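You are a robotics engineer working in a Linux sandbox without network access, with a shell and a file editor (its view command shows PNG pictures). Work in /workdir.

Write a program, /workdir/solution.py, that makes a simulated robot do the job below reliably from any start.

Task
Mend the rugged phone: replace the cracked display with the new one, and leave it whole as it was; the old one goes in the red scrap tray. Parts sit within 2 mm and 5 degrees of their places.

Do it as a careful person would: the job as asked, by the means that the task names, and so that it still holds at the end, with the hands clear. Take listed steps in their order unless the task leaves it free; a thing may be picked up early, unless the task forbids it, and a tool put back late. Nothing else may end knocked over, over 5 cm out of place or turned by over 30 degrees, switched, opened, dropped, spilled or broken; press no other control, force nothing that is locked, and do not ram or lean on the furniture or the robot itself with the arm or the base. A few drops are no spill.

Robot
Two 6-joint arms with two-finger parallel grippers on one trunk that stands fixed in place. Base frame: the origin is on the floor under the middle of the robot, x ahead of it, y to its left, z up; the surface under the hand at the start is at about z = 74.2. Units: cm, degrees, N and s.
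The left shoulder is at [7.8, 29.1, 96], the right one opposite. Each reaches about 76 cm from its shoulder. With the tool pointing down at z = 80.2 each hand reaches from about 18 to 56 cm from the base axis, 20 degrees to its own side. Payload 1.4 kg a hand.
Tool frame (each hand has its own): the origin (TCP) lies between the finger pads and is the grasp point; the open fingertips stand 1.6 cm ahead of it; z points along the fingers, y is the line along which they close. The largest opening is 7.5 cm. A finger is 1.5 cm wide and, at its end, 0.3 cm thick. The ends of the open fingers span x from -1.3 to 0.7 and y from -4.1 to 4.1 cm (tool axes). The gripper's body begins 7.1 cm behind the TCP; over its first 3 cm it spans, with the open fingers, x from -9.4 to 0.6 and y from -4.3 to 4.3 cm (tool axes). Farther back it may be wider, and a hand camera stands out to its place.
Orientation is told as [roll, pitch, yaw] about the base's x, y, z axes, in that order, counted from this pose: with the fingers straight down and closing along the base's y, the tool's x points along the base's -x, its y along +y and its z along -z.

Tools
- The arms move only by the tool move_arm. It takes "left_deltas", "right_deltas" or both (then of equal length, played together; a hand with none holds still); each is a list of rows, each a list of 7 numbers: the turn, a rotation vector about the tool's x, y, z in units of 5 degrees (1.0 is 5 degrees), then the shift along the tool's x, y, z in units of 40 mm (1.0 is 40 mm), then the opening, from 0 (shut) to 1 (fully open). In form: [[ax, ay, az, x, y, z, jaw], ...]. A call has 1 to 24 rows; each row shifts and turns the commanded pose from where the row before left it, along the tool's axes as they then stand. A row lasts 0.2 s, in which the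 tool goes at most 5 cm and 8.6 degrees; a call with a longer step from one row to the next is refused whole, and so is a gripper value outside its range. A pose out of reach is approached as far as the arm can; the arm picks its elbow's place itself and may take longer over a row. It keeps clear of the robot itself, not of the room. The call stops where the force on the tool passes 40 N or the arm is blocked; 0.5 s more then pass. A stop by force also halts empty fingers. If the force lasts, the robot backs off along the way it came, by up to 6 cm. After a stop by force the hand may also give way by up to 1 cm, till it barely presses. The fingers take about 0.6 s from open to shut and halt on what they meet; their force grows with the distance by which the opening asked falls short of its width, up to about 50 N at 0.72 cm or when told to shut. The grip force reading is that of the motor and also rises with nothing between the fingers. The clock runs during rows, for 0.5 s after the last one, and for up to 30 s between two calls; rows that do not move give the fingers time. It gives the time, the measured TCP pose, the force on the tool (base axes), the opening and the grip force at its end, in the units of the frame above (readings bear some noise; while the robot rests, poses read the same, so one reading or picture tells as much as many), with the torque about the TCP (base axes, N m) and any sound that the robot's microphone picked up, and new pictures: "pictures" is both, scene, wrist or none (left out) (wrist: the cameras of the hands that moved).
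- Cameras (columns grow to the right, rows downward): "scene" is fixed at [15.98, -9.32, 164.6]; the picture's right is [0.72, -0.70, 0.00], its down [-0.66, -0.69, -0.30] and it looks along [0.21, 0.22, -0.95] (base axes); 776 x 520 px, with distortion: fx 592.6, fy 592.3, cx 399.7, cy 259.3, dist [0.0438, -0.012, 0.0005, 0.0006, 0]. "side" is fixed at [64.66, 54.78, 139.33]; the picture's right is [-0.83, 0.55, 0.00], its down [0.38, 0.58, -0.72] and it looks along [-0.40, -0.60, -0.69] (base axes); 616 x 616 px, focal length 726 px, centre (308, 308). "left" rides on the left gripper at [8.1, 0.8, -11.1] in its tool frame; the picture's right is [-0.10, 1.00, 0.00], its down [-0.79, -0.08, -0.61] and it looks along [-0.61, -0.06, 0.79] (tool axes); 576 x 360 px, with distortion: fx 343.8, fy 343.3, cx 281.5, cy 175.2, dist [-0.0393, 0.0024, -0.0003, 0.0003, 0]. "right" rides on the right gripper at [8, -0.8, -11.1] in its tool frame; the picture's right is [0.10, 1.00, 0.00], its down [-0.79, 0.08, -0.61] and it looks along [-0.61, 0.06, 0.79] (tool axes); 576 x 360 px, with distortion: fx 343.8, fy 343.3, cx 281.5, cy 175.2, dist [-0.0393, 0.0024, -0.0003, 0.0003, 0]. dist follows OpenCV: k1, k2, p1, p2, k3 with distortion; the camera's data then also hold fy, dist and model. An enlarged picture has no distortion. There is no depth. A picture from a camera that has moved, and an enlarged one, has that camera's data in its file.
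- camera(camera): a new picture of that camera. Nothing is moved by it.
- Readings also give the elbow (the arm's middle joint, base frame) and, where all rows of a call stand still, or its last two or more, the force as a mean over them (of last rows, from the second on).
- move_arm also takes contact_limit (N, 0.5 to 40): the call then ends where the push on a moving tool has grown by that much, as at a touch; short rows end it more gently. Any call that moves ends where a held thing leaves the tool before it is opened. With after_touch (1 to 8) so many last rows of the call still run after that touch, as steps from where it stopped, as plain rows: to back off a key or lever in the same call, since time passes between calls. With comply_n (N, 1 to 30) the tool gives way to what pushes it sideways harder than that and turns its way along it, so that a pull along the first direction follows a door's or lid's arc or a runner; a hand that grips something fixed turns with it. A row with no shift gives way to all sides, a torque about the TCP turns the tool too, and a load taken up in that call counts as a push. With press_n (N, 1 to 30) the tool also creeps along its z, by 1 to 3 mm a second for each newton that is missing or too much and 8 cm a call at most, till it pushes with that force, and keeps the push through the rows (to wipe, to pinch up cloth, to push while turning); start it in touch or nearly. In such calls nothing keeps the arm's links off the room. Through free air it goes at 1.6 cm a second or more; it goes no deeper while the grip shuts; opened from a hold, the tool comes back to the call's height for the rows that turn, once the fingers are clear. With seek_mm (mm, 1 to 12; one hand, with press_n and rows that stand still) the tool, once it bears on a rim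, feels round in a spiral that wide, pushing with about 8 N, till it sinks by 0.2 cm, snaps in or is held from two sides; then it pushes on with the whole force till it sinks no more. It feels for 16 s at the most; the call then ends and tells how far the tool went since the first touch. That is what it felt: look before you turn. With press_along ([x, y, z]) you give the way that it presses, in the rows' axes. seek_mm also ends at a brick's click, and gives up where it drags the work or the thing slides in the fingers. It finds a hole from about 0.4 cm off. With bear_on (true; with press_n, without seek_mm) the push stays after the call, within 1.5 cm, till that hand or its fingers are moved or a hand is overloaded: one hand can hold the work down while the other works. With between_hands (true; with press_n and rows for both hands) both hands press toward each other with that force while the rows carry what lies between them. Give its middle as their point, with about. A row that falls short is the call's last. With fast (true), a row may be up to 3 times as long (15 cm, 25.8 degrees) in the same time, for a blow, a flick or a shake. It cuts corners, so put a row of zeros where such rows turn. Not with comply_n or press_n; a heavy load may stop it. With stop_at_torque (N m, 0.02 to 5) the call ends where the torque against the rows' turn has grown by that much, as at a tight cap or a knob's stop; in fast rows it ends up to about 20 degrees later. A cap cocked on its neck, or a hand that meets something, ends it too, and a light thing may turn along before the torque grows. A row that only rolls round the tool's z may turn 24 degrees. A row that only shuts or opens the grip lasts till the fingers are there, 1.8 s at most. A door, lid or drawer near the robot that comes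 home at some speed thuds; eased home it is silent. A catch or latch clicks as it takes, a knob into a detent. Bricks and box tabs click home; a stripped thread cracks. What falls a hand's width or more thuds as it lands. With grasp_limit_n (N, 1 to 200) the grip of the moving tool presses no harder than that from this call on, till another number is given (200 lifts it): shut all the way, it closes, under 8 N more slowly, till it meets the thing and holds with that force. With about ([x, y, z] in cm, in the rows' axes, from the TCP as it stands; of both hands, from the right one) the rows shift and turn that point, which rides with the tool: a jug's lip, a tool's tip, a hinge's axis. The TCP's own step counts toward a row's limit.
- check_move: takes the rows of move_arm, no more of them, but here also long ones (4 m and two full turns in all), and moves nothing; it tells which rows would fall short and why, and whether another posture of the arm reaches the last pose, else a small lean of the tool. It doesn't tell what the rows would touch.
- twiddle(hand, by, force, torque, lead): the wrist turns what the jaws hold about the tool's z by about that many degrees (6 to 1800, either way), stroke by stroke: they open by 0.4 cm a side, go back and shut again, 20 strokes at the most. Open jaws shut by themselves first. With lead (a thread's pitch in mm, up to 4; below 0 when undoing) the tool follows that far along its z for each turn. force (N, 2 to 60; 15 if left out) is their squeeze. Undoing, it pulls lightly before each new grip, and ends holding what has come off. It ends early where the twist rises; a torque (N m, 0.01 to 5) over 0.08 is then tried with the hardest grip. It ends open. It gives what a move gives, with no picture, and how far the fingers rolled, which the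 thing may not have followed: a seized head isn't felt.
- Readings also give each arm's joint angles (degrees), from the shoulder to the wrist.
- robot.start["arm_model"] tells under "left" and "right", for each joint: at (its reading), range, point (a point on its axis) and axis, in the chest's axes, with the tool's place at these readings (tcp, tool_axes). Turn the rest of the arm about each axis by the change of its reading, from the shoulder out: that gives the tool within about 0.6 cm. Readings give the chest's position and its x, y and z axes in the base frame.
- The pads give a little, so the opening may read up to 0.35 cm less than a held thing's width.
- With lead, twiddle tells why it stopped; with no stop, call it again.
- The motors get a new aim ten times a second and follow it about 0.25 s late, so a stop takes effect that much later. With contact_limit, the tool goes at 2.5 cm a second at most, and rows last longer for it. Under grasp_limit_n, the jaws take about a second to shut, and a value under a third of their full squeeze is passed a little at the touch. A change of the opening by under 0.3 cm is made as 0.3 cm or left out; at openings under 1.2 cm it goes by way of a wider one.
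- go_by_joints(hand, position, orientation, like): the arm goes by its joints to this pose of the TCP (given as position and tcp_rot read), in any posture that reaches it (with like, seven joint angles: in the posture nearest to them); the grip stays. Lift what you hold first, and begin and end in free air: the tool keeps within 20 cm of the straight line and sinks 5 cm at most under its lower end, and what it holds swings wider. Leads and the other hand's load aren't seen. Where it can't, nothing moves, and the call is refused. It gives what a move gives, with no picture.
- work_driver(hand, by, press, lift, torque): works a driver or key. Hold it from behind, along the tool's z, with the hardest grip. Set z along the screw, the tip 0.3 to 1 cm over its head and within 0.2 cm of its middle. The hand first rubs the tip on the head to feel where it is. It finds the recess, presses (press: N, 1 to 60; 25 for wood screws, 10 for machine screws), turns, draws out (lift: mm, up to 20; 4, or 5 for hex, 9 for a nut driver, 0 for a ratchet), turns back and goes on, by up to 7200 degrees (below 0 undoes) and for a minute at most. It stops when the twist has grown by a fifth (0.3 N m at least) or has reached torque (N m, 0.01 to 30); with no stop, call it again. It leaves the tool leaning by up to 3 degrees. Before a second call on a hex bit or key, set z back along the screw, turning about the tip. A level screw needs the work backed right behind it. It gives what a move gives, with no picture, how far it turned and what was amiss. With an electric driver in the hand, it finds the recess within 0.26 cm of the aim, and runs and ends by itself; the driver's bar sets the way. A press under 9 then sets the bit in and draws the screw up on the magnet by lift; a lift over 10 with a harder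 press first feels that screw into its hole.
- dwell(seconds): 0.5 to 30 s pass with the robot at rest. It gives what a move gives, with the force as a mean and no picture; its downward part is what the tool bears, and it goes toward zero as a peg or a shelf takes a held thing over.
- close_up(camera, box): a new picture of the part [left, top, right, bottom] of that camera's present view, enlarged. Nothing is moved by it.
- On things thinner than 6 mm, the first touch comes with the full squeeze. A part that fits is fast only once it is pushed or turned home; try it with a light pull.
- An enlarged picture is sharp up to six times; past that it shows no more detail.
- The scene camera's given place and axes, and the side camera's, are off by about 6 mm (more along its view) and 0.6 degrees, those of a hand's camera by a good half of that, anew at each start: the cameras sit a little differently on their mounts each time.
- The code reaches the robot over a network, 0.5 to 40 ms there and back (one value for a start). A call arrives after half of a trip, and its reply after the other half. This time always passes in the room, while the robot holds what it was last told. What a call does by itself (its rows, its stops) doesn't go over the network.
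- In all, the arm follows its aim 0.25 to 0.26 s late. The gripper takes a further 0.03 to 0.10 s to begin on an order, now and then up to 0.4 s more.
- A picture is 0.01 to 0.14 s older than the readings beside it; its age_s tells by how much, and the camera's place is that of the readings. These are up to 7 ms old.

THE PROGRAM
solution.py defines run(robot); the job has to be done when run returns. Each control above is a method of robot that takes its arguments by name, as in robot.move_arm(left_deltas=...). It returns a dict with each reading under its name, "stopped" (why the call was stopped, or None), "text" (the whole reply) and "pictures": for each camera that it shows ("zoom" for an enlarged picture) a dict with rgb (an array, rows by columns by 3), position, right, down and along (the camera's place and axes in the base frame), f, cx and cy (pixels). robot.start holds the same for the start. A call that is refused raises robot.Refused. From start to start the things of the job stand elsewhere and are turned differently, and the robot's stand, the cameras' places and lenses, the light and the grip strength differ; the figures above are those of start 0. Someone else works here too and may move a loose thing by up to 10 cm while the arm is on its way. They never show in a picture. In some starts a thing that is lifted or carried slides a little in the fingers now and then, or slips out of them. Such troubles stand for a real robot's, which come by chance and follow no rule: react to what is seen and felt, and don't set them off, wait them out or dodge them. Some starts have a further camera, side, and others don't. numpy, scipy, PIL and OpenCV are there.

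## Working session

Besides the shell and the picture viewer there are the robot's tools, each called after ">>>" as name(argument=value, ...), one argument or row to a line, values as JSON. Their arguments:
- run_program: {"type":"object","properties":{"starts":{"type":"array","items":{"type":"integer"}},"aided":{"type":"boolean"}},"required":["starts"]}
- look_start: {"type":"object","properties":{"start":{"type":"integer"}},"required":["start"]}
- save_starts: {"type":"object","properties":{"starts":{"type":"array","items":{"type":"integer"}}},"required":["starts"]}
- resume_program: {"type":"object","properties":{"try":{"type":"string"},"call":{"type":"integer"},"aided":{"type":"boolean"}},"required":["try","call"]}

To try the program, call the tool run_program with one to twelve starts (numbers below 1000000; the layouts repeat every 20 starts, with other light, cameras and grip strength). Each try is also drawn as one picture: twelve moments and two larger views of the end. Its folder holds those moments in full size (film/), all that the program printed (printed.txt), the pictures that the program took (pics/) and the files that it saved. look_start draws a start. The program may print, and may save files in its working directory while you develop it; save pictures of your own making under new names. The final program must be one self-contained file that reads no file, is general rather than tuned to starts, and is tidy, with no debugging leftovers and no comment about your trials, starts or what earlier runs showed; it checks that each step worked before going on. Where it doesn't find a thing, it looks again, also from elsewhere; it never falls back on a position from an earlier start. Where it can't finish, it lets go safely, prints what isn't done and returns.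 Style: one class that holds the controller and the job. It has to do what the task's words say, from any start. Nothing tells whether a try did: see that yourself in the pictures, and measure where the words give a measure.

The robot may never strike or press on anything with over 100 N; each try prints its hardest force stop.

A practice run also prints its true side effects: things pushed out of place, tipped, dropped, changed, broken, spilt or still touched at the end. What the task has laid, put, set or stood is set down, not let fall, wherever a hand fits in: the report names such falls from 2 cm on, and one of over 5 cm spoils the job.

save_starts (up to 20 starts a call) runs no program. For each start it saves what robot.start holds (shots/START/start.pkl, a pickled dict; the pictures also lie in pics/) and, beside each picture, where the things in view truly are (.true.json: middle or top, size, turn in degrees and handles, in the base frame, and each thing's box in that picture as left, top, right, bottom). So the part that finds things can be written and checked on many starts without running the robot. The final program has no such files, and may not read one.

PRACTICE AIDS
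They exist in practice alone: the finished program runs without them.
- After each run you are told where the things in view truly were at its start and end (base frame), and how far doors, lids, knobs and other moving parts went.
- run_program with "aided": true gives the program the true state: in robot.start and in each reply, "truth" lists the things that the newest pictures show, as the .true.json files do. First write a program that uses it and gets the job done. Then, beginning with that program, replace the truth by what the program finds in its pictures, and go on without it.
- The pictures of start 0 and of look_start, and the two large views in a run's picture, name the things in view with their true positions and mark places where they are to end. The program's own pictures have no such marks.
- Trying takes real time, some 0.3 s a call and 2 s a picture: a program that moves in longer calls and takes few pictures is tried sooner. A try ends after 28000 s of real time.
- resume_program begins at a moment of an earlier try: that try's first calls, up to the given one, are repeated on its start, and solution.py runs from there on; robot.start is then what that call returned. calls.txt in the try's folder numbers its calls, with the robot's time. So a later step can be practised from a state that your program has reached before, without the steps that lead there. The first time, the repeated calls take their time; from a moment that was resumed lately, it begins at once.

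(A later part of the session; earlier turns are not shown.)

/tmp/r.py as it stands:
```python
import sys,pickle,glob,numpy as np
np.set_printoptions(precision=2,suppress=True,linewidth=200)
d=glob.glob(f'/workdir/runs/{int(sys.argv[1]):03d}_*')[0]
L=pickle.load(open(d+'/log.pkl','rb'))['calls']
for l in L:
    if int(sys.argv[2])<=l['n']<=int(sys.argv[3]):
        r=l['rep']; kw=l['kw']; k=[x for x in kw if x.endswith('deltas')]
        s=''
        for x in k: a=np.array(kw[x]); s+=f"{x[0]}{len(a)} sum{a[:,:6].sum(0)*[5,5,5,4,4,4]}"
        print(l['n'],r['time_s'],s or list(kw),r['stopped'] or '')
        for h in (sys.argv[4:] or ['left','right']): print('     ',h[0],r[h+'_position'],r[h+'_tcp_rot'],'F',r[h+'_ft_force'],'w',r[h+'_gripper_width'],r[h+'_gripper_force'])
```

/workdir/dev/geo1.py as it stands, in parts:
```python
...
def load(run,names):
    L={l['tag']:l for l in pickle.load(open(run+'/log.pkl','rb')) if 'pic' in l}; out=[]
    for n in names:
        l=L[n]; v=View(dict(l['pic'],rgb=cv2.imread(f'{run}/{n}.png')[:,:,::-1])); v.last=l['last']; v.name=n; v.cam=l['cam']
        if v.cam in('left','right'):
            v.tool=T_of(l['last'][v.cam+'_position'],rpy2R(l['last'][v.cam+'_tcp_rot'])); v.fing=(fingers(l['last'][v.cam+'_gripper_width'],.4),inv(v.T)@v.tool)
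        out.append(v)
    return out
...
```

View /workdir/runs/061_start119/film.png

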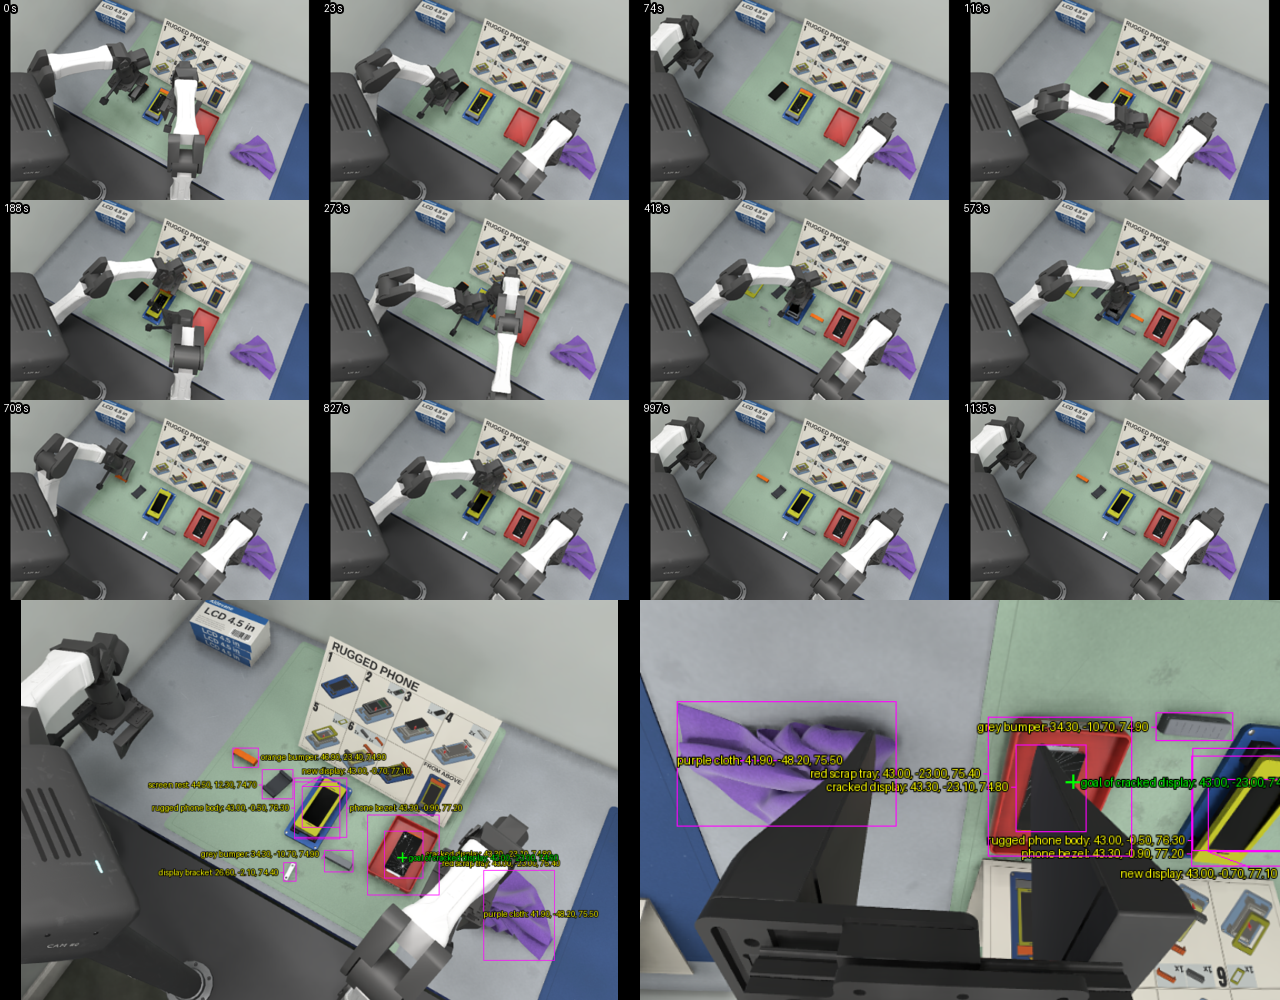

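```bash
cd /workdir; cat dev/r.py; cat dev/mk.sh; cat dev/harness.py 2>/dev/null | head -220; ls dev
```

```text
import sys,pickle,glob,numpy as np
np.set_printoptions(precision=2,suppress=True,linewidth=200)
a=sys.argv[1].split(':'); d=glob.glob(f'/workdir/runs/{int(a[0]):03d}_start'+(a[1] if a[1:] else '*'))[0]
L=pickle.load(open(d+'/log.pkl','rb'))['calls']
for l in L:
    if int(sys.argv[2])<=l['n']<=int(sys.argv[3]):
        r=l['rep']; kw=l['kw']; k=[x for x in kw if x.endswith('deltas')]
        s=''
        for x in k: a=np.array(kw[x]); s+=f"{x[0]}{len(a)} sum{a[:,:6].sum(0)*[5,5,5,4,4,4]}"
        print(l['n'],r['time_s'],s or list(kw),r['stopped'] or '')
        for h in (sys.argv[4:] or ['left','right']): print('     ',h[0],r[h+'_position'],r[h+'_tcp_rot'],'F',r[h+'_ft_force'],'w',r[h+'_gripper_width'],r[h+'_gripper_force'])
#!/bin/bash
# mk.sh [RUN:START CALL first-step-text]
cd /workdir; cat dev/p1.py dev/p2.py dev/harness.py > solution.py
if [ -n "$1" ]; then d=$(printf %03d ${1%:*})_start${1#*:}; ls runs/$d/state$(printf %04d $2).pkl; printf "_run=run\ndef run(robot): _run(robot,'$d/state%04d.pkl','$3')\n" $2 >> solution.py; fi
python3 -m py_compile solution.py; date

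# ---- development harness
import pickle, os, time as _time, traceback
np.set_printoptions(precision=2,suppress=True,linewidth=170)
class Proxy:
    def __init__(s,robot,n0=0): s._r=robot; s.n=n0; s.start=robot.start; s.Refused=robot.Refused; s.log=[]; s.pic=None; s.truth=[]
    def __getattr__(s,k):
        f=getattr(s._r,k)
        def g(**kw):
            s.n+=1; cut=k=='move_arm' and inject(kw); r=f(**kw)
            if cut: r=dict(r,stopped='INJECTED DROP')
            if 'truth' in r: s.truth=r['truth']
            if k=='close_up' and 'truth' in r and PROXY[1].astray: tell_truth(r['truth'])
            if k in('camera','close_up'):
                p=r['pictures']['zoom' if k=='close_up' else kw['camera']]; cv2.imwrite(f'v{s.n:04d}.png',p['rgb'][:,:,::-1]); s.pic=(s.n,kw['camera'],{a:b for a,b in p.items() if a!='rgb'})
            elif k!='check_move':
                s.log.append(dict(n=s.n,kw=kw,rep={a:b for a,b in r.items() if a not in('pictures','truth','text')}))
                if 'heard' in r['text']: note('HEARD',r['text'].split('heard:')[1].strip()[:60])
                if r['stopped']: note('STOPPED',r['stopped'])
                if 'out of reach' in r['text']: note('REACH',r['text'].split('out of reach')[1][20:170])
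            elif 'would fall short' in r['text']: note('CHECK',r['text'][:200].replace('\n',' '))
            return r
        return g
DROP=dict(on=False,seed=0,at=None,only=None)
def inject(kw):
    m=PROXY[1]
    for h in HOME:
        if h+'_deltas' in kw and DROP['at'] is not None and m.on(h) and m.on(h)[0] not in m.snapped and len(kw[h+'_deltas'])>3:
            n=m.on(h)[0]; rows=kw[h+'_deltas']; T=m.aim[h]; off=inv(m.reading(h))@m.where(n); d=lambda T:np.linalg.norm((T@off)[:2,3]-m.seat(n)[:2,3])
            d0=d(m.reading(h)); ds=[]
            for row in rows: T=T@twist(np.r_[np.array(row[3:6])*4,np.array(row[:3])*5]); ds.append(d(T))
            hit=[i for i,x in enumerate(ds) if (x-DROP['at'])*(d0-DROP['at'])<0 and abs(ds[-1]-d0)>3 or DROP['at']<0 and d0<1 and i==2 and m.where(n)[2,3]>m.seat(n)[2,3]+(.9 if n in SNAP_FITS else -1)]
            if hit:
                i=max(hit[0]-1,0); del rows[i+3:]
                for row in rows[i:]: row[6]=min(1,(width_of(n)+.6)/7.5)
                note('DROP',n,f"at {DROP['at']:.1f}"); DROP['at']=None; return True
def truth_of(m,n):
    ts=[t for t in m.robot.truth if ('bracket' if 'bracket' in n else n) in t['name']]
    if not ts: return ''
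    t=min(ts,key=lambda t:np.linalg.norm(np.array(t['centre'][:2])-m.where(n)[:2,3])); return f"TRUE {t['centre']} {t['foot_top_z']} t{t['tilt']}"
def tell_truth(truth):
    m=PROXY[1]; key={'cracked display':'cracked','new display':'new display','bezel':'bezel'}
    things=truth if isinstance(truth,list) else truth.get('things',[])
    for n in m.astray:
        for t in things:
            if key.get(n,n.split()[1] if 'bracket' in n else n) in t.get('name',''):
                s=f"{t.get('centre')} yaw {t.get('yaw')} tilt {t.get('tilt')}"
                if DROP.get(n)!=s: DROP[n]=s; note('   TRUTH',n,s)
_track=track; TRACKS=[]; PROXY=[]; LOG=open('dev.txt','w')
def note(*a): print(f'[{PROXY[0].n}]',*a,file=LOG,flush=True)
def strip(scene): return {k:dict(on=v['on'],pose=v['pose'],w=None) for k,v in scene.items()}
def track(view,scene,names,spreads,search=0):
    before=strip(scene); r=_track(view,scene,names,spreads,search); m=PROXY[1]
    TRACKS.append(dict(looks={k:[i for i,l in enumerate(THINGS[k]['looks']) if l is t['shape']] for k,t in m.things.items()},astray=set(m.astray),pic=PROXY[0].pic,before=before,after=strip(scene),names=names,spreads=spreads,search=search,r=r,w={h:m.opening(h) for h in m.arm}))
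    note('   see',view['camera'][0],names[0][:7],f's{search:g}',f'{r:.2f}',*[f"{k[:5]}{gap(inv(before[k]['pose'])@scene[k]['pose'],np.eye(4))}" for k in spreads if k!='body' and spreads[k][0]>.01]); return r
def snapshot(m):
    pickle.dump({k:v for k,v in m.__dict__.items() if k not in('robot','reply','arm','steps')},open(f'state{m.robot.n:04d}.pkl','wb'))
def wrap(name,after=None):
    f=getattr(Mender,name)
    def g(m,*a,**k):
        n=m.robot.n
        try: r=f(m,*a,**k)
        except RuntimeError as e:
            if not hasattr(e,'told'): note('TROUBLE in',name,e); e.told=1
            raise
        if after:
            s=after(m,r,*a)
            if s: note(' ',name,s)
        return r
    setattr(Mender,name,g)
def xyh(T): return np.array([*T[:3,3],heading(T)])
wrap('grasp',lambda m,r,h,n,G:f"{n} w={m.opening(h)} lean {np.degrees(np.arcsin(G[0,2])):.0f} held {gap(G@m.things[n]['pose'],np.eye(4))}")
wrap('grip',lambda m,r,h,o,*a:f'w={m.opening(h)}' if m.part and 0<o<width_of(m.part)-.9 and not m.holds(h,m.part) else '')
wrap('lay',lambda m,r,h,n,T:f'{n} {xyh(T)} -> {xyh(m.where(n))}')
wrap('seek',lambda m,r,h,n,*a:f'{n} {xyh(m.where(n))} tilt {Rotation.from_matrix(m.where(n)[:3,:3]).as_euler("xyz",degrees=True)[:2]}')
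wrap('drag',lambda m,r,h,n:n)
wrap('lose',lambda m,r,n:f'{n} {xyh(m.where(n))}')
wrap('calibrate',lambda m,r,h:f'{h} {m.in_camera[h][:3,3]}')
wrap('hold_down',lambda m,r,w:f"tip {apply(inv(m.where('body'))@m.tool('right'),[0,0,1.6])} want {apply(inv(m.where('body'))@w[2],[0,0,1.6])} F {m.reply['right_ft_force']}")
wrap('lower',lambda m,r,h,z:' '.join(f'{n} {m.off_seat(n)}' for n in m.on(h)))
wrap('sits',lambda m,r,n,*a:f'{n} {r} {m.off_seat(n)} {np.array(a)} {truth_of(m,n)}')
wrap('feel',lambda m,r,n:f'{n} {m.off_seat(n)} hold {m.things[n]["pose"][:3,3]} {truth_of(m,n)}')
wrap('align',lambda m,r,n,s,*a:f"{n} {s} -> {m.off_seat(n)[:2]-m.slant('left')[:2]*(m.off_seat(n)[2]-PARTS[n]['entry'])}")
wrap('press',lambda m,r,n,f:f"{n} {n in m.snapped} {m.off_seat(n)}")
wrap('measure_hold',lambda m,r,n:f"{n} {gap(m.things[n]['pose'],np.eye(4))[:3]}")
wrap('plan_pull',lambda m,r,n:f"{n} at {r[0][0,3]:.1f} lean {np.degrees(np.arcsin(r[0][0,2])):.0f} hold {apply(inv(m.where('body'))@r[1][2],[0,0,1.6])[0]:.1f} strength {m.strength(m.posture('right',r[1][2])):.1f} q {m.posture('right',r[1][2]).round()} apart {clearance(extents(r[1][2],hand_pieces('right',0)),extents(m.where(n)@r[0],hand_pieces('left',6.5))):.1f}")
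for _n in('command','glide','see_phone','expect','find_room','pull_off','check_seat','fit','park','take','mount','remove'): wrap(_n)
_persist=Mender.persist
def persist(m,step,*a):
    snapshot(m); note('=====',step.__name__ if step.__name__!='g' else '',*a,f't={m.reply["time_s"]:.0f}'); n=m.robot.n
    if STOP and STOP(step,a,m): raise SystemExit
    if DROP['on'] and a and a[0] in PARTS and (not DROP['only'] or any(k in a[0] for k in DROP['only'])):
        rng=np.random.default_rng([DROP['seed'],int(abs(m.where('tray')[0,3])*1000),list(PARTS).index(a[0]),len(m.on('body')),a[0] in m.on('body')]); DROP['at']=rng.uniform(-1,21 if 'crack' in a[0] else 10)
    else: DROP['at']=None
    r=_persist(m,step,*a); print(n,*a,'ok' if r else 'FAILED',m.attempt or '',end='; '); return r
Mender.persist=persist; STOP=None
def begin(robot,state=None,n0=0):
    if state: n0=int(state[-8:-4])
    p=Proxy(robot,n0); m=Mender(p); PROXY[:]=[p,m]
    if state:
        m.__dict__.update(pickle.load(open('/workdir/runs/'+state,'rb')))
        for k,t in m.things.items(): t['shape']=THINGS[k]['looks'][THINGS[k].get('seated',0) if t['on']=='body' else 0]
    return m
def finish(m): pickle.dump(dict(calls=m.robot.log,tracks=TRACKS),open('log.pkl','wb'))
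def run(robot,state=None,first=None):
    m=begin(robot,state)
    if first:
        steps=m.steps(); i=[k for k,s in enumerate(steps) if first in s[0]][0]; m.steps=lambda:steps[i:]
    try: m.mend()
    except SystemExit: pass
    finally: finish(m); print('calls',m.robot.n,'t',m.reply['time_s'])
ba.py
base.py
calt.py
ctl0.py
depth.py
dv.py
e11.py
e12.py
e13.py
e14.py
e15.py
e16.py
e17.py
e18.py
e19.py
e20.py
e21.py
e22.py
e23.py
e24.py
e25.py
e26.py
e27.py
e28.py
e29.py
e30.py
e31.py
e32.py
e33.py
e34.py
e35.py
e40.py
e41.py
e42.py
e43.py
e44.py
e45.py
e46.py
e47.py
ed.py
fing.py
fr.py
free.py
geo1.py
geo2.py
hand.py
harness.py
kfit.py
lag.py
lag2.py
mk.sh
mont.py
mv.py
p1.py
p1_041.py
p1_047.py
p1_049.py
p1_052.py
p1_055.py
p1_058.py
p1_059.py
p2.py
p2_041.py
p2_047.py
p2_049.py
p2_052.py
p2_055.py
p2_058.py
p2_059.py
p2_old.py
pegs.py
plans.txt
plot.py
r.py
res.py
resid.py
search.py
search2.py
sim.py
sim2.py
t1.py
tab.py
tcal.py
top.py
vis0.py
x1.py
x2.py
```

```bash
cd /workdir; for d in runs/061_* runs/060_* runs/059_*; do echo $d; grep -E "lower (orange|grey)|press (orange|grey)|HEARD snap|grasp (orange|grey)" $d/dev.txt | tail -n +3 | cut -c1-120; done
```

```text
runs/061_start102
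[550] HEARD snap
[570]   grasp orange bumper w=6.33 lean 20 held [-0.03 -0.   -0.   -0.13 -0.37 -0.  ]
[582]   lower orange bumper [ 0.03  0.08  0.38  0.57  0.19 -0.09]
[589] HEARD snap
[590]   press orange bumper True [-0.36 -0.23  0.08 -0.33  0.39 -0.27]
[606]   grasp grey bumper w=6.34 lean 5 held [-0.1  -0.   -0.03  0.17  0.18  0.  ]
[621]   lower grey bumper [-0.3   0.11  0.53  0.27  0.73 -0.07]
[628] HEARD snap
[629]   press grey bumper True [ 0.01 -0.03 -0.03  0.2   0.31  0.05]
runs/061_start103
[495] HEARD snap
[511]   grasp orange bumper w=6.34 lean 0 held [ 0.16  0.    0.11 -0.    0.   -0.  ]
[520]   lower orange bumper [ 0.15 -0.    0.87  0.05  0.03 -0.07]
[527] HEARD snap
[528]   press orange bumper True [ 0.13 -0.07 -0.16 -0.24 -0.84 -0.07]
[546]   grasp grey bumper w=6.34 lean -0 held [ 0.19  0.    0.08  0.16  0.05 -0.  ]
[557]   lower grey bumper [-0.28  0.08  0.79  0.43  0.26  0.2 ]
[563] HEARD snap
[564]   press grey bumper True [ 0.03 -0.01  0.    0.37  0.19 -0.3 ]
runs/061_start104
[117] HEARD snap
[634] HEARD snap
[652]   grasp orange bumper w=6.33 lean 0 held [-0.1   0.   -0.01 -0.04  0.4  -0.  ]
[666]   lower orange bumper [0.01 0.01 0.68 0.08 0.26 0.15]
[673] HEARD snap
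[674]   press orange bumper True [ 0.05  0.12 -0.2  -0.09 -0.56  0.13]
[692]   grasp grey bumper w=6.33 lean -0 held [-0.03  0.   -0.05  0.18  0.38  0.  ]
[703]   lower grey bumper [-0.25  0.09  0.74 -0.06  0.16 -0.03]
[710] HEARD snap
[711]   press grey bumper True [ 0.17 -0.    0.03  0.16  0.05 -0.09]
runs/061_start105
[487] HEARD snap
[505]   grasp orange bumper w=6.32 lean 0 held [ 0.07  0.    0.   -0.06 -0.01  0.  ]
[517]   lower orange bumper [ 0.03  0.01  0.69  0.2   0.18 -0.39]
[524] HEARD snap
[525]   press orange bumper True [ 0.14  0.03 -0.08  0.   -0.93 -0.05]
[544]   grasp grey bumper w=6.32 lean 15 held [-0.02  0.    0.01  0.09  0.38 -0.  ]
[556]   lower grey bumper [-0.37  0.12  0.63  0.33  0.67  0.29]
[563] HEARD snap
[564]   press grey bumper True [-0.06  0.06  0.13  0.11  0.48  0.02]
runs/061_start106
[496] HEARD snap
[513]   grasp orange bumper w=6.34 lean 0 held [ 0.17  0.   -0.01 -0.06 -0.26  0.  ]
[525]   lower orange bumper [-0.06  0.09  0.69  0.65  0.01 -0.21]
[532] HEARD snap
[533]   press orange bumper True [ 0.03 -0.07 -0.1  -0.02 -0.71 -0.15]
[551]   grasp grey bumper w=6.34 lean 0 held [ 0.16  0.    0.02  0.06 -0.21  0.  ]
[566]   lower grey bumper [-0.29  0.13  0.63  0.73  0.05 -0.14]
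[573] HEARD snap
[574]   press grey bumper True [-0.03 -0.02  0.04  0.14  0.5  -0.01]
runs/061_start107
[456] HEARD snap
[488]   grasp orange bumper w=6.34 lean 11 held [ 0.02  0.    0.38 -0.27  0.22 -0.  ]
[513]   grasp orange bumper w=6.32 lean 25 held [ 0.02 -0.    0.04  0.03 -0.09  0.  ]
[529]   lower orange bumper [ 0.21  0.02  0.96  0.5  -0.41  0.28]
[536] HEARD snap
[537]   press orange bumper True [-0.07 -0.02  0.02 -0.03 -0.45  0.11]
[554]   grasp grey bumper w=6.34 lean -0 held [ 0.01  0.    0.   -0.14 -0.03  0.  ]
[564]   lower grey bumper [-0.16  0.09  0.85  0.44  0.03  0.05]
[571] HEARD snap
[572]   press grey bumper True [ 0.1   0.03 -0.03  0.41  0.05 -0.14]
runs/061_start110
[119] HEARD snap
[514] HEARD snap
[531]   grasp orange bumper w=6.32 lean 15 held [-0.02  0.   -0.13  0.08  0.1   0.  ]
[545]   lower orange bumper [ 0.02  0.07  0.66  0.07 -0.12 -0.13]
[552] HEARD snap
[553]   press orange bumper True [-0.03  0.13 -0.04  0.01 -0.35  0.21]
[569]   grasp grey bumper w=6.34 lean -0 held [-0.02  0.   -0.01 -0.1  -0.01 -0.  ]
[581]   lower grey bumper [-0.37  0.11  0.65  0.01  0.55 -0.11]
[587] HEARD snap
[588]   press grey bumper True [ 0.13  0.07 -0.03  0.17 -0.14 -0.07]
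runs/061_start111
[472] HEARD snap
[487]   grasp orange bumper w=6.33 lean 10 held [ 0.01  0.   -0.08  0.01 -0.05 -0.  ]
[503]   lower orange bumper [-0.01  0.04  0.59  0.34  0.79  0.15]
[509] HEARD snap
[510]   press orange bumper True [-0.08  0.03 -0.17 -0.11 -0.41 -0.01]
[528]   grasp grey bumper w=6.33 lean -0 held [ 0.17  0.   -0.02  0.02 -0.45  0.  ]
[542]   lower grey bumper [-0.2  -0.03  0.9   0.14  0.27  0.29]
[549] HEARD snap
[550]   press grey bumper True [ 0.05  0.02 -0.    0.35  0.18 -0.04]
runs/061_start118
[483] HEARD snap
[500]   grasp orange bumper w=6.33 lean 0 held [ 0.    0.   -0.12  0.08  0.36  0.  ]
[514]   lower orange bumper [ 0.05 -0.02  0.89 -0.31  0.24 -0.23]
[521] HEARD snap
[522]   press orange bumper True [-0.04 -0.14 -0.05 -0.73 -0.43  0.03]
[542]   grasp grey bumper w=6.33 lean 0 held [ 0.01 -0.    0.02  0.46  0.27  0.  ]
[552]   lower grey bumper [-0.33  0.15  0.66  0.41  0.59  0.01]
[559] HEARD snap
[560]   press grey bumper True [-0.    0.04 -0.04  0.01  0.19 -0.21]
runs/061_start119
[531] HEARD snap
[547]   grasp orange bumper w=6.32 lean 30 held [ 0.2   0.   -0.08  1.11 -1.37  0.  ]
[562]   lower orange bumper [ 0.06  0.05  0.76 -0.13  0.35 -0.31]
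[598]   grasp orange bumper w=6.34 lean 25 held [-0.06  0.    0.03 -0.07 -0.69  0.  ]
[632]   grasp orange bumper w=6.32 lean 25 held [-0.   -0.   -0.02 -0.09 -0.61  0.  ]
[669]   grasp orange bumper w=6.32 lean 25 held [-0.08  0.   -0.01  0.14 -0.72  0.  ]
[678]   lower orange bumper [ 0.13  0.11  0.58  0.12  0.36 -0.14]
[687]   press orange bumper False [-0.11  0.22 -0.08  0.19 -0.25  0.15]
[694]   lower orange bumper [0.04 0.03 0.5  0.05 0.63 0.18]
[703]   press orange bumper False [-0.12  0.04  0.05 -0.06  0.05  0.15]
[717]   lower orange bumper [-0.07  0.14  0.21  0.39  0.63 -0.23]
[726]   press orange bumper False [ 0.08 -0.04 -0.23 -0.37 -0.84  0.22]
[757]   lower orange bumper [-0.05  0.17  0.16  1.3   0.   -0.03]
[766]   press orange bumper False [-0.14 -0.11 -0.13 -0.08 -0.53 -0.11]
[775]   lower orange bumper [ 0.18 -0.06  0.83 -0.25  0.42 -0.06]
[784]   press orange bumper False [ 0.04 -0.11 -0.28 -0.65 -0.71  0.08]
[793]   lower orange bumper [ 0.11  0.04  1.09  0.38 -0.44  0.32]
[802]   press orange bumper False [-0.24  0.07  0.1   0.1  -0.33  0.04]
[812]   lower orange bumper [ 0.2   0.06  0.78 -0.64  0.55  0.32]
[821]   press orange bumper False [-0.19  0.06  0.09 -0.27 -0.3   0.04]
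[835]   lower orange bumper [-0.2   0.05  0.83  0.17  0.46 -0.23]
[844]   press orange bumper False [-0.09  0.03 -0.02 -0.01 -0.38 -0.04]
[891]   grasp orange bumper w=6.36 lean 1 held [-0.04  0.    0.15  0.42 -0.89 -0.  ]
[934]   grasp orange bumper w=6.36 lean 1 held [-0.1   0.    0.17  0.51 -1.24 -0.  ]
[982]   grasp orange bumper w=6.34 lean 1 held [-0.23  0.    0.13 -1.31 -0.55  0.  ]
[1035]   grasp orange bumper w=6.36 lean 1 held [-0.06  0.    0.18  0.34 -0.82 -0.  ]
runs/060_start101
[559] HEARD snap
[579]   grasp orange bumper w=6.34 lean 20 held [ 0.16  0.   -0.01  0.02 -1.01  0.  ]
[601]   lower orange bumper [0.2  0.07 0.7  0.38 0.54 0.17]
[610]   press orange bumper False [ 0.25  0.05  0.4  -0.67 -0.21  0.29]
[623]   lower orange bumper [ 0.13  0.02  0.78 -0.47  0.47 -0.17]
[630] HEARD snap
[631]   press orange bumper True [-0.38 -0.05  0.17 -0.64  0.09 -0.31]
[647]   grasp grey bumper w=6.34 lean -0 held [-0.12 -0.   -0.08  0.2   0.26  0.  ]
[660]   lower grey bumper [-0.29  0.07  0.64  0.74  0.47  0.08]
[667] HEARD snap
[668]   press grey bumper True [-0.08 -0.03 -0.08  0.25  0.36 -0.43]
runs/060_start112
[475] HEARD snap
[494]   grasp orange bumper w=6.33 lean 15 held [-0.15  0.   -0.08  0.89  0.32 -0.  ]
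[504]   lower orange bumper [ 0.09 -0.01  0.93  0.24 -0.56  0.11]
[510] HEARD snap
[511]   press orange bumper True [-0.07 -0.03 -0.03 -0.16 -0.54  0.02]
[530]   grasp grey bumper w=6.33 lean -0 held [-0.02  0.    0.    0.42  0.32  0.  ]
[544]   lower grey bumper [-0.4   0.12  0.53  0.85  0.86 -0.24]
[550] HEARD snap
[551]   press grey bumper True [ 0.04 -0.04 -0.04  0.07  0.16 -0.06]
runs/060_start113
[617] HEARD snap
[639]   grasp orange bumper w=6.36 lean 0 held [-0.12  0.   -0.02 -0.16  0.08 -0.  ]
[650]   lower orange bumper [ 0.02  0.01  0.58 -0.17  0.52  0.1 ]
[657] HEARD snap
[658]   press orange bumper True [ 0.18 -0.13 -0.   -0.76 -0.9   0.05]
[686]   grasp grey bumper w=6.32 lean -0 held [-0.17  0.   -0.04  0.13  0.35  0.  ]
[696]   lower grey bumper [-0.27  0.07  0.69  0.22  0.33 -0.06]
[704] HEARD snap
[705]   press grey bumper True [-0.04 -0.11 -0.11  0.08  0.28 -0.28]
runs/060_start115
[449] HEARD snap
[464]   grasp orange bumper w=6.31 lean 5 held [-0.2   0.   -0.06  0.22  0.14  0.  ]
[478]   lower orange bumper [ 0.11  0.04  0.77  0.11  0.19 -0.14]
[484] HEARD snap
[485]   press orange bumper True [ 0.07  0.04 -0.08 -0.03 -0.39  0.04]
[505]   grasp grey bumper w=6.31 lean 20 held [-0.16  0.    0.03 -1.11  1.09 -0.  ]
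[516]   lower grey bumper [-0.24  0.13  0.68  0.14  0.27 -0.17]
[547]   grasp grey bumper w=6.33 lean -0 held [ 0.06  0.   -0.04 -0.15 -0.04 -0.  ]
[562]   lower grey bumper [-0.27  0.14  0.83  0.28  0.48 -0.12]
[569] HEARD snap
[570]   press grey bumper True [ 0.08  0.04  0.03  0.2   0.38 -0.06]
runs/060_start97
[104]   grasp orange bumper w=6.55 lean 3 held [-0.02 -0.   -0.09 -0.28  0.3  -0.  ]
[552] HEARD snap
[573]   grasp orange bumper w=6.34 lean 5 held [ 0.08 -0.    0.03  0.38  0.07  0.  ]
[596]   lower orange bumper [ 0.1   0.02  0.67  0.29  0.21 -0.05]
[602] HEARD snap
[603]   press orange bumper True [-0.07 -0.04 -0.22 -0.14 -0.22 -0.14]
[621]   grasp grey bumper w=6.34 lean -0 held [-0.05  0.    0.01  0.34  0.43  0.  ]
[633]   lower grey bumper [-0.29  0.06  0.62 -0.1   0.54 -0.21]
[640] HEARD snap
[641]   press grey bumper True [ 0.03 -0.06 -0.04  0.03 -0.09 -0.25]
runs/060_start99
runs/059_start89
[888] HEARD snap
[904]   grasp orange bumper w=6.36 lean 0 held [ 0.12  0.   -0.06 -0.32  0.   -0.  ]
[918]   lower orange bumper [ 0.06  0.11  0.68 -0.08  0.05  0.11]
[925] HEARD snap
[926]   press orange bumper True [ 0.23  0.17 -0.23  0.21 -1.05  0.29]
[949]   grasp grey bumper w=6.34 lean 0 held [ 0.1   0.    0.02  0.65 -0.25  0.  ]
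[969]   lower grey bumper [-0.37  0.15  0.71  0.3   0.32  0.29]
[977] HEARD snap
[978]   press grey bumper True [ 0.01 -0.02 -0.12  0.27  0.47 -0.27]
runs/059_start90
[569] HEARD snap
[585]   grasp orange bumper w=6.34 lean 15 held [-0.07  0.   -0.04  0.22  0.4   0.  ]
[600]   lower orange bumper [ 0.13  0.04  0.8   0.16 -0.2  -0.02]
[606] HEARD snap
[607]   press orange bumper True [-0.06  0.04  0.03 -0.01 -0.2   0.08]
[625]   grasp grey bumper w=6.34 lean -0 held [-0.02  0.    0.04  0.08 -0.01 -0.  ]
[638]   lower grey bumper [-0.24  0.06  0.79 -0.07  0.15 -0.07]
[645] HEARD snap
[646]   press grey bumper True [ 0.18  0.04  0.05  0.13 -0.07  0.  ]
runs/059_start96
[677] HEARD snap
[695]   grasp orange bumper w=6.35 lean 0 held [-0.13 -0.   -0.06 -0.    0.33  0.  ]
[708]   lower orange bumper [ 0.11  0.    0.89  0.34 -0.22 -0.06]
[716] HEARD snap
[717]   press orange bumper True [ 0.04 -0.09 -0.04 -0.25 -0.66 -0.01]
[737]   grasp grey bumper w=6.35 lean -0 held [0.   0.   0.03 0.64 0.37 0.  ]
[750]   lower grey bumper [-0.25  0.07  0.83  0.04  0.5  -0.18]
[757] HEARD snap
[758]   press grey bumper True [ 0.09 -0.01  0.04  0.35  0.32 -0.17]
runs/059_start97
runs/059_start98
[440] HEARD snap
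[460]   grasp orange bumper w=6.32 lean 0 held [ 0.05  0.   -0.    0.28  0.01 -0.  ]
[475]   lower orange bumper [ 0.24 -0.01  0.92  0.16 -0.18 -0.08]
[482] HEARD snap
[483]   press orange bumper True [ 0.06 -0.15 -0.1  -0.58 -0.62 -0.09]
[503]   grasp grey bumper w=6.32 lean 0 held [-0.02 -0.   -0.02  0.16  0.41 -0.  ]
[518]   lower grey bumper [-0.3   0.11  0.72 -0.32  0.2  -0.05]
[525] HEARD snap
[526]   press grey bumper True [ 0.05 -0.02 -0.04 -0.    0.18  0.06]
runs/059_start99
```

```bash
cd /workdir; dev/mk.sh; cat >> solution.py <<'EOF'
def run(robot):
    L={l['n']:l for l in pickle.load(open('/workdir/runs/061_start119/log.pkl','rb'))['calls']}
    def look(tag):
        r=robot.close_up(camera='left',box=[130,0,430,190]); cv2.imwrite(f'x{tag}_l.png',r['pictures']['zoom']['rgb'][:,:,::-1])
        print(tag,[(t['name'][:12],t['centre'],t['tilt']) for t in r['truth'] if any(k in t['name'] for k in('orange','bezel','body','new d','fixt'))])
        if 'side' in robot.start['pictures'] or 1:
            try:
                r=robot.camera(camera='side'); cv2.imwrite(f'x{tag}_s.png',r['pictures']['side']['rgb'][:,:,::-1])
            except Exception as e: print(e)
    look(561)
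    for n in range(562,576):
        kw=L.get(n,{}).get('kw')
        if not kw: continue
        r=(robot.go_by_joints if 'hand' in kw else robot.move_arm)(**kw)
        print(n,r['left_position'],r['left_tcp_rot'],r['left_ft_force'],r['left_gripper_width'],r['stopped'],r['text'].partition('heard:')[2][:40]); look(n)
EOF
python3 -m py_compile solution.py && echo ok
```

```text
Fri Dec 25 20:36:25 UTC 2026
ok
```

>>> resume_program(
  try="061_start119",
  call=561,
  aided=true,
)

```text
start 119: the program ran to its end; ended at 654 s after 41 calls; force stops 0; side effects: rp orange is still touched; picture: runs/062_start119/film.png
truly, at the start (base frame, cm): rugged phone body middle [43.0, -0.5, 76.3], turned -90.0 degrees; new display middle [44.5, 12.3, 75.5], turned -101.0 degrees; phone bezel middle [43.0, -0.5, 77.0], turned -90.0 degrees; orange bumper middle [49.7, -0.5, 77.1], turned -90.0 degrees; grey bumper middle [36.4, -0.5, 77.1], turned -90.0 degrees; cracked display middle [43.0, -0.5, 76.8], turned -90.0 degrees; scrap top [43.0, -23.0, 74.6], turned -90.0 degrees; screen rest middle [44.5, 12.3, 74.7], turned -104.0 degrees; red scrap tray middle [43.0, -23.0, 75.4], turned -90.0 degrees; leaflet middle [64.8, -8.1, 87.5], turned -94.0 degrees; purple cloth middle [41.9, -48.2, 75.5], its own corners [[45.0, -41.5, 74.2], [38.8, -46.9, 74.1], [36.2, -58.6, 74.1], [52.6, -47.1, 74.1]], 25% lying open
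truly, at the end (base frame, cm): rugged phone body middle [43.0, -0.5, 76.3], turned -90.0 degrees; new display middle [43.0, -0.5, 76.8], turned -90.0 degrees; phone bezel middle [43.0, -0.5, 77.0], turned -90.0 degrees; orange bumper middle [50.0, -0.5, 77.5], turned -89.0 degrees; grey bumper middle [34.3, -10.7, 74.9], turned -90.0 degrees; cracked display middle [43.3, -23.1, 74.8], turned -90.0 degrees; scrap top [43.0, -23.0, 74.6], turned -90.0 degrees; screen rest middle [44.5, 12.3, 74.7], turned -104.0 degrees; leaflet middle [64.8, -8.1, 87.5], turned -94.0 degrees; red scrap tray middle [43.0, -23.0, 75.4], turned -90.0 degrees; purple cloth middle [41.9, -48.2, 75.5], its own corners [[45.0, -41.5, 74.2], [38.8, -46.9, 74.1], [36.2, -58.6, 74.1], [52.6, -47.1, 74.1]], 25% lying open
, 0)]
565 [48.81, 0.32, 78.82] [-0.8, -25.0, -1.8] [0.0, -0.3, 6.8] 6.5 None 
565 [('rugged phone', [43.0, -0.5, 76.3], 0), ('new display', [43.0, -0.5, 76.8], 0), ('phone bezel', [43.0, -0.5, 77.0], 0), ('orange bumpe', [49.4, -0.5, 78.0], 0)]
566 [48.73, 0.32, 78.77] [-0.7, -24.9, -1.9] [1.1, -0.2, 9.8] 6.5 None 
566 [('rugged phone', [43.0, -0.5, 76.4], 0), ('new display', [43.0, -0.5, 76.8], 0), ('phone bezel', [43.0, -0.5, 77.0], 0), ('orange bumpe', [49.4, -0.5, 78.0], 0)]
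567 [48.75, 0.33, 78.59] [-0.5, -25.0, -2.0] [0.8, -0.2, 14.4] 6.5 None 
567 [('rugged phone', [43.1, -0.5, 76.7], 4), ('new display', [43.1, -0.5, 77.2], 4), ('phone bezel', [43.1, -0.5, 77.3], 4), ('orange bumpe', [49.5, -0.5, 77.9], 0)]
568 [48.94, 0.5, 77.86] [0.0, -25.5, -2.0] [2.2, -1.6, 15.0] 6.5 None 
568 [('rugged phone', [43.8, -0.4, 79.1], 28), ('new display', [44.1, -0.4, 79.5], 28), ('phone bezel', [44.1, -0.4, 79.6], 28), ('orange bumpe', [49.8, -0.5, 77.3], 1)]
569 [48.92, 0.62, 77.75] [0.2, -25.4, -2.1] [0.9, -0.2, 19.3] 6.5 None 
569 [('rugged phone', [43.8, -0.4, 79.1], 28), ('new display', [44.1, -0.4, 79.5], 28), ('phone bezel', [44.1, -0.4, 79.7], 29), ('orange bumpe', [49.8, -0.5, 77.3], 1)]
570 [49.26, 0.26, 78.11] [-0.6, -26.4, -1.6] [-0.1, -0.6, 5.5] 6.5 stopped in row 2 (left hand): the arm was blocked; the commanded pose is now the measured one 
570 [('rugged phone', [43.7, -0.4, 78.9], 26), ('new display', [44.0, -0.4, 79.3], 26), ('phone bezel', [44.0, -0.4, 79.5], 26), ('orange bumpe', [49.9, -0.5, 77.3], 1)]
571 [49.38, 0.23, 78.28] [-0.7, -26.6, -1.4] [0.1, -0.8, 5.0] 6.5 None 
571 [('rugged phone', [43.6, -0.4, 78.6], 23), ('new display', [43.8, -0.4, 79.0], 23), ('phone bezel', [43.8, -0.4, 79.1], 23), ('orange bumpe', [49.9, -0.5, 77.4], 1)]
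572 [49.39, 0.22, 78.31] [-0.7, -26.7, -1.4] [0.9, 0.2, 4.1] 6.5 None 
572 [('rugged phone', [43.5, -0.4, 78.4], 21), ('new display', [43.8, -0.5, 78.9], 21), ('phone bezel', [43.8, -0.4, 79.0], 21), ('orange bumpe', [49.9, -0.5, 77.4], 1)]
573 [49.48, 0.2, 78.36] [-0.8, -26.9, -1.3] [-0.4, 0.3, -1.1] 6.5 None 
573 [('rugged phone', [43.0, -0.5, 76.3], 0), ('new display', [43.0, -0.5, 76.8], 0), ('phone bezel', [43.0, -0.5, 77.0], 0), ('orange bumpe', [50.0, -0.5, 77.5], 2)]
574 [49.49, 0.2, 78.37] [-0.8, -26.9, -1.3] [-0.7, 0.5, -0.2] 6.5 None 
574 [('rugged phone', [43.0, -0.5, 76.3], 0), ('new display', [43.0, -0.5, 76.8], 0), ('phone bezel', [43.0, -0.5, 77.0], 0), ('orange bumpe', [50.0, -0.5, 77.5], 2)]
```

```bash
cd /workdir; cut -c1-230 runs/062_start119/printed.txt | head -12; cd runs/062_start119; ls; rm -f /tmp/a.png; python3 - <<'EOF'
import cv2,numpy as np
ims=[cv2.imread(f'x{n}_l.png') for n in (561,562,563,564,567,568)]
cv2.imwrite('/tmp/a.png',np.vstack([np.hstack(ims[:2]),np.hstack(ims[2:4]),np.hstack(ims[4:])]))
EOF
grep -n "def bumper_shape" -A22 /workdir/dev/p1.py; grep -n "def body_shape" -A25 /workdir/dev/p1.py; grep -n "def fixture_shape" -A14 /workdir/dev/p1.py;  grep -n "def bezel_shape" -A14 /workdir/dev/p1.py
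```

```text
561 [('rugged phone', [43.0, -0.5, 76.3], 0), ('new display', [43.0, -0.5, 76.8], 0), ('phone bezel', [43.0, -0.5, 77.0], 0), ('orange bumpe', [49.5, -0.6, 78.8], 0)]
562 [48.85, 0.33, 78.97] [-0.6, -24.4, -2.5] [-2.5, 1.7, 3.7] 6.5 None 
562 [('rugged phone', [43.0, -0.5, 76.3], 0), ('new display', [43.0, -0.5, 76.8], 0), ('phone bezel', [43.0, -0.5, 77.0], 0), ('orange bumpe', [49.3, -0.4, 78.1], 1)]
563 [48.69, 0.15, 79.07] [-0.9, -25.0, -1.8] [6.0, -3.3, 0.1] 6.5 None 
563 [('rugged phone', [43.0, -0.5, 76.3], 0), ('new display', [43.0, -0.5, 76.8], 0), ('phone bezel', [43.0, -0.5, 77.0], 0), ('orange bumpe', [49.3, -0.4, 78.1], 0)]
564 [48.82, 0.21, 78.87] [-0.9, -25.1, -1.8] [-1.9, 2.3, 6.0] 6.5 None 
564 [('rugged phone', [43.0, -0.5, 76.3], 0), ('new display', [43.0, -0.5, 76.8], 0), ('phone bezel', [43.0, -0.5, 77.0], 0), ('orange bumpe', [49.4, -0.5, 78.0], 0)]
565 [48.81, 0.32, 78.82] [-0.8, -25.0, -1.8] [0.0, -0.3, 6.8] 6.5 None 
565 [('rugged phone', [43.0, -0.5, 76.3], 0), ('new display', [43.0, -0.5, 76.8], 0), ('phone bezel', [43.0, -0.5, 77.0], 0), ('orange bumpe', [49.4, -0.5, 78.0], 0)]
566 [48.73, 0.32, 78.77] [-0.7, -24.9, -1.9] [1.1, -0.2, 9.8] 6.5 None 
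566 [('rugged phone', [43.0, -0.5, 76.4], 0), ('new display', [43.0, -0.5, 76.8], 0), ('phone bezel', [43.0, -0.5, 77.0], 0), ('orange bumpe', [49.4, -0.5, 78.0], 0)]
567 [48.75, 0.33, 78.59] [-0.5, -25.0, -2.0] [0.8, -0.2, 14.4] 6.5 None 
calls.txt
dev.txt
film
film.png
pics
printed.txt
solution.py
x561_l.png
x561_s.png
x562_l.png
x562_s.png
x563_l.png
x563_s.png
x564_l.png
x564_s.png
x565_l.png
x565_s.png
x566_l.png
x566_s.png
x567_l.png
x567_s.png
x568_l.png
x568_s.png
x569_l.png
x569_s.png
x570_l.png
x570_s.png
x571_l.png
x571_s.png
x572_l.png
x572_s.png
x573_l.png
x573_s.png
x574_l.png
x574_s.png
283:def bumper_shape(material, end):
284-    return [block(material, span(.835), span(3.275), (.98, 1.33), .18),
285-            block(material, (end * .6, end * .86), span(3.065), (0, .98))] + [
286-        block(material, (-end * .85, end * .86), (b * 3.065, b * 3.305), (0, .98)) for b in (1, -1)]
287-
288-
289-def tray_shape():
290-    shape = [block('red', span(8.), span(5.5), (0, .4), .9)]
291-    for a in (1, -1):
292-        shape += [block('red', span(7.4), (a * 5.2, a * 5.5), (.4, 2.4)),
293-                  block('red', (a * 7.7, a * 8.), span(4.9), (.4, 2.4))]
294-    return shape
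295-
296-
297-def rest_shape():
298-    return [block('black', span(3.4), span(2.), (0, 1.1), edges=False)]
299-
300-
301-def hand_pieces(hand, opening, margin=0.):
302-    """The corners of the convex pieces of a hand: fingers from the tips up, body, wrist and camera."""
303-    levels = [(1.6 + margin, -.45, .3), (.2, -1.75, .65), (-2, -3.7, 1.6), (-5.2, -6.2, 2.6), (-6.2, -9.4, 3.5),
304-              (-7.3, -9.4, 3.5)]
305-    pieces = [np.array([[x, side * y, z] for z, back, thick in pair for x in (back - margin, .65 + margin)
241:def body_shape():
242-    shape = [block('black', span(7.2), span(2.845), (1.39, 2.42), .5),
243-             block('deck', span(7.2), span(2.845), (2.42, 2.43), .5),
244-             block('cell', (-4.5, 1.38), span(2.), (2.43, 2.44), .3),
245-             block('board', (2.08, 4.59), span(2.), (2.43, 2.44), .2),
246-             block('orange', (5.21, 5.62), span(1.72), (2.43, 2.44))]
247-    for a in (1, -1):
248-        shape += [block('black', (a * 5.69, a * 6.555), span(2.4), (2.43, 2.55)),
249-                  block('black', span(4.98), (a * 2.52, a * 2.665), (2.43, 2.56))]
250-        shape += [block('metal', (a * 5.85, a * 6.15), (b * 1.45, b * 1.75), (2.55, 2.86), .15, edges=False)
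251-                  for b in (1, -1)]
252-    return shape
253-
254-
255-def display_shape(dark=0):
256-    """Its polished sides may mirror something dark, up to so far from its middle."""
257-    shape = [block('metal', span(5.19), span(2.475), (0, .45), .3, edges=False),
258-             block('glass', span(5.19), span(2.48), (.45, .47), .3),
259-             block('orange', (5, 5.65), span(1.72), (0, .08)),
260-             block('metal', (-5.65, -5), span(1.72), (0, .08))]
261-    return shape + [block('glass', span(dark), span(2.48), (0, .45), .1, edges=dark > 5)] * bool(dark)
262-
263-
264-def bracket_shape(mirrored, holes):
265-    """Its polished sides mirror what lies beside it."""
266-    shape = [block('metal', span(.517), span(2.185), (0 if mirrored == 'metal' else .37, .39), step=.15),
230:def fixture_shape():
231-    shape = [block('blue', span(9.18), span(4.535), (0, .83), .79),
232-             block('black', span(5.2), span(1.9), (.83, 1.4), edges=False),
233-             lump('yellow', [[x, y, z] for x, y in ((7.5, -1.1), (7.5, 1.1), (8.9, 0)) for z in (.7, .85)])]
234-    for a, b in itertools.product((1, -1), repeat=2):
235-        shape += [block('black', (a * 5.75, a * 7.73), (b * 2.955, b * 3.38), (.83, 1.81)),
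236-                  block('black', (a * 7.29, a * 7.73), (b * 1.18, b * 3.38), (.83, 1.81)),
237-                  block('metal', (a * 8.29, a * 8.89), (b * 3.645, b * 4.245), (.88, .92), .3, step=.15)]
238-    return shape
239-
240-
241-def body_shape():
242-    shape = [block('black', span(7.2), span(2.845), (1.39, 2.42), .5),
243-             block('deck', span(7.2), span(2.845), (2.42, 2.43), .5),
244-             block('cell', (-4.5, 1.38), span(2.), (2.43, 2.44), .3),
272:def bezel_shape():
273-    shape = []
274-    for a in (1, -1):
275-        shape += [block('yellow', span(6.7), (a * 2.29, a * 3.005), (.66, .68)),
276-                  block('yellow', span(6.7), (a * 2.72, a * 3.005), (0, .66)),
277-                  block('yellow', (a * 4.98, a * 6.7), span(2.5), (.66, .68)),
278-                  block('yellow', (a * 6.2, a * 7.2), span(3.005), (0, .68), .5),
279-                  block('black', (a * 5.36, a * 5.52), span(.8), (.68, .7), edges=False)]
280-    return shape
281-
282-
283-def bumper_shape(material, end):
284-    return [block(material, span(.835), span(3.275), (.98, 1.33), .18),
285-            block(material, (end * .6, end * .86), span(3.065), (0, .98))] + [
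286-        block(material, (-end * .85, end * .86), (b * 3.065, b * 3.305), (0, .98)) for b in (1, -1)]
```

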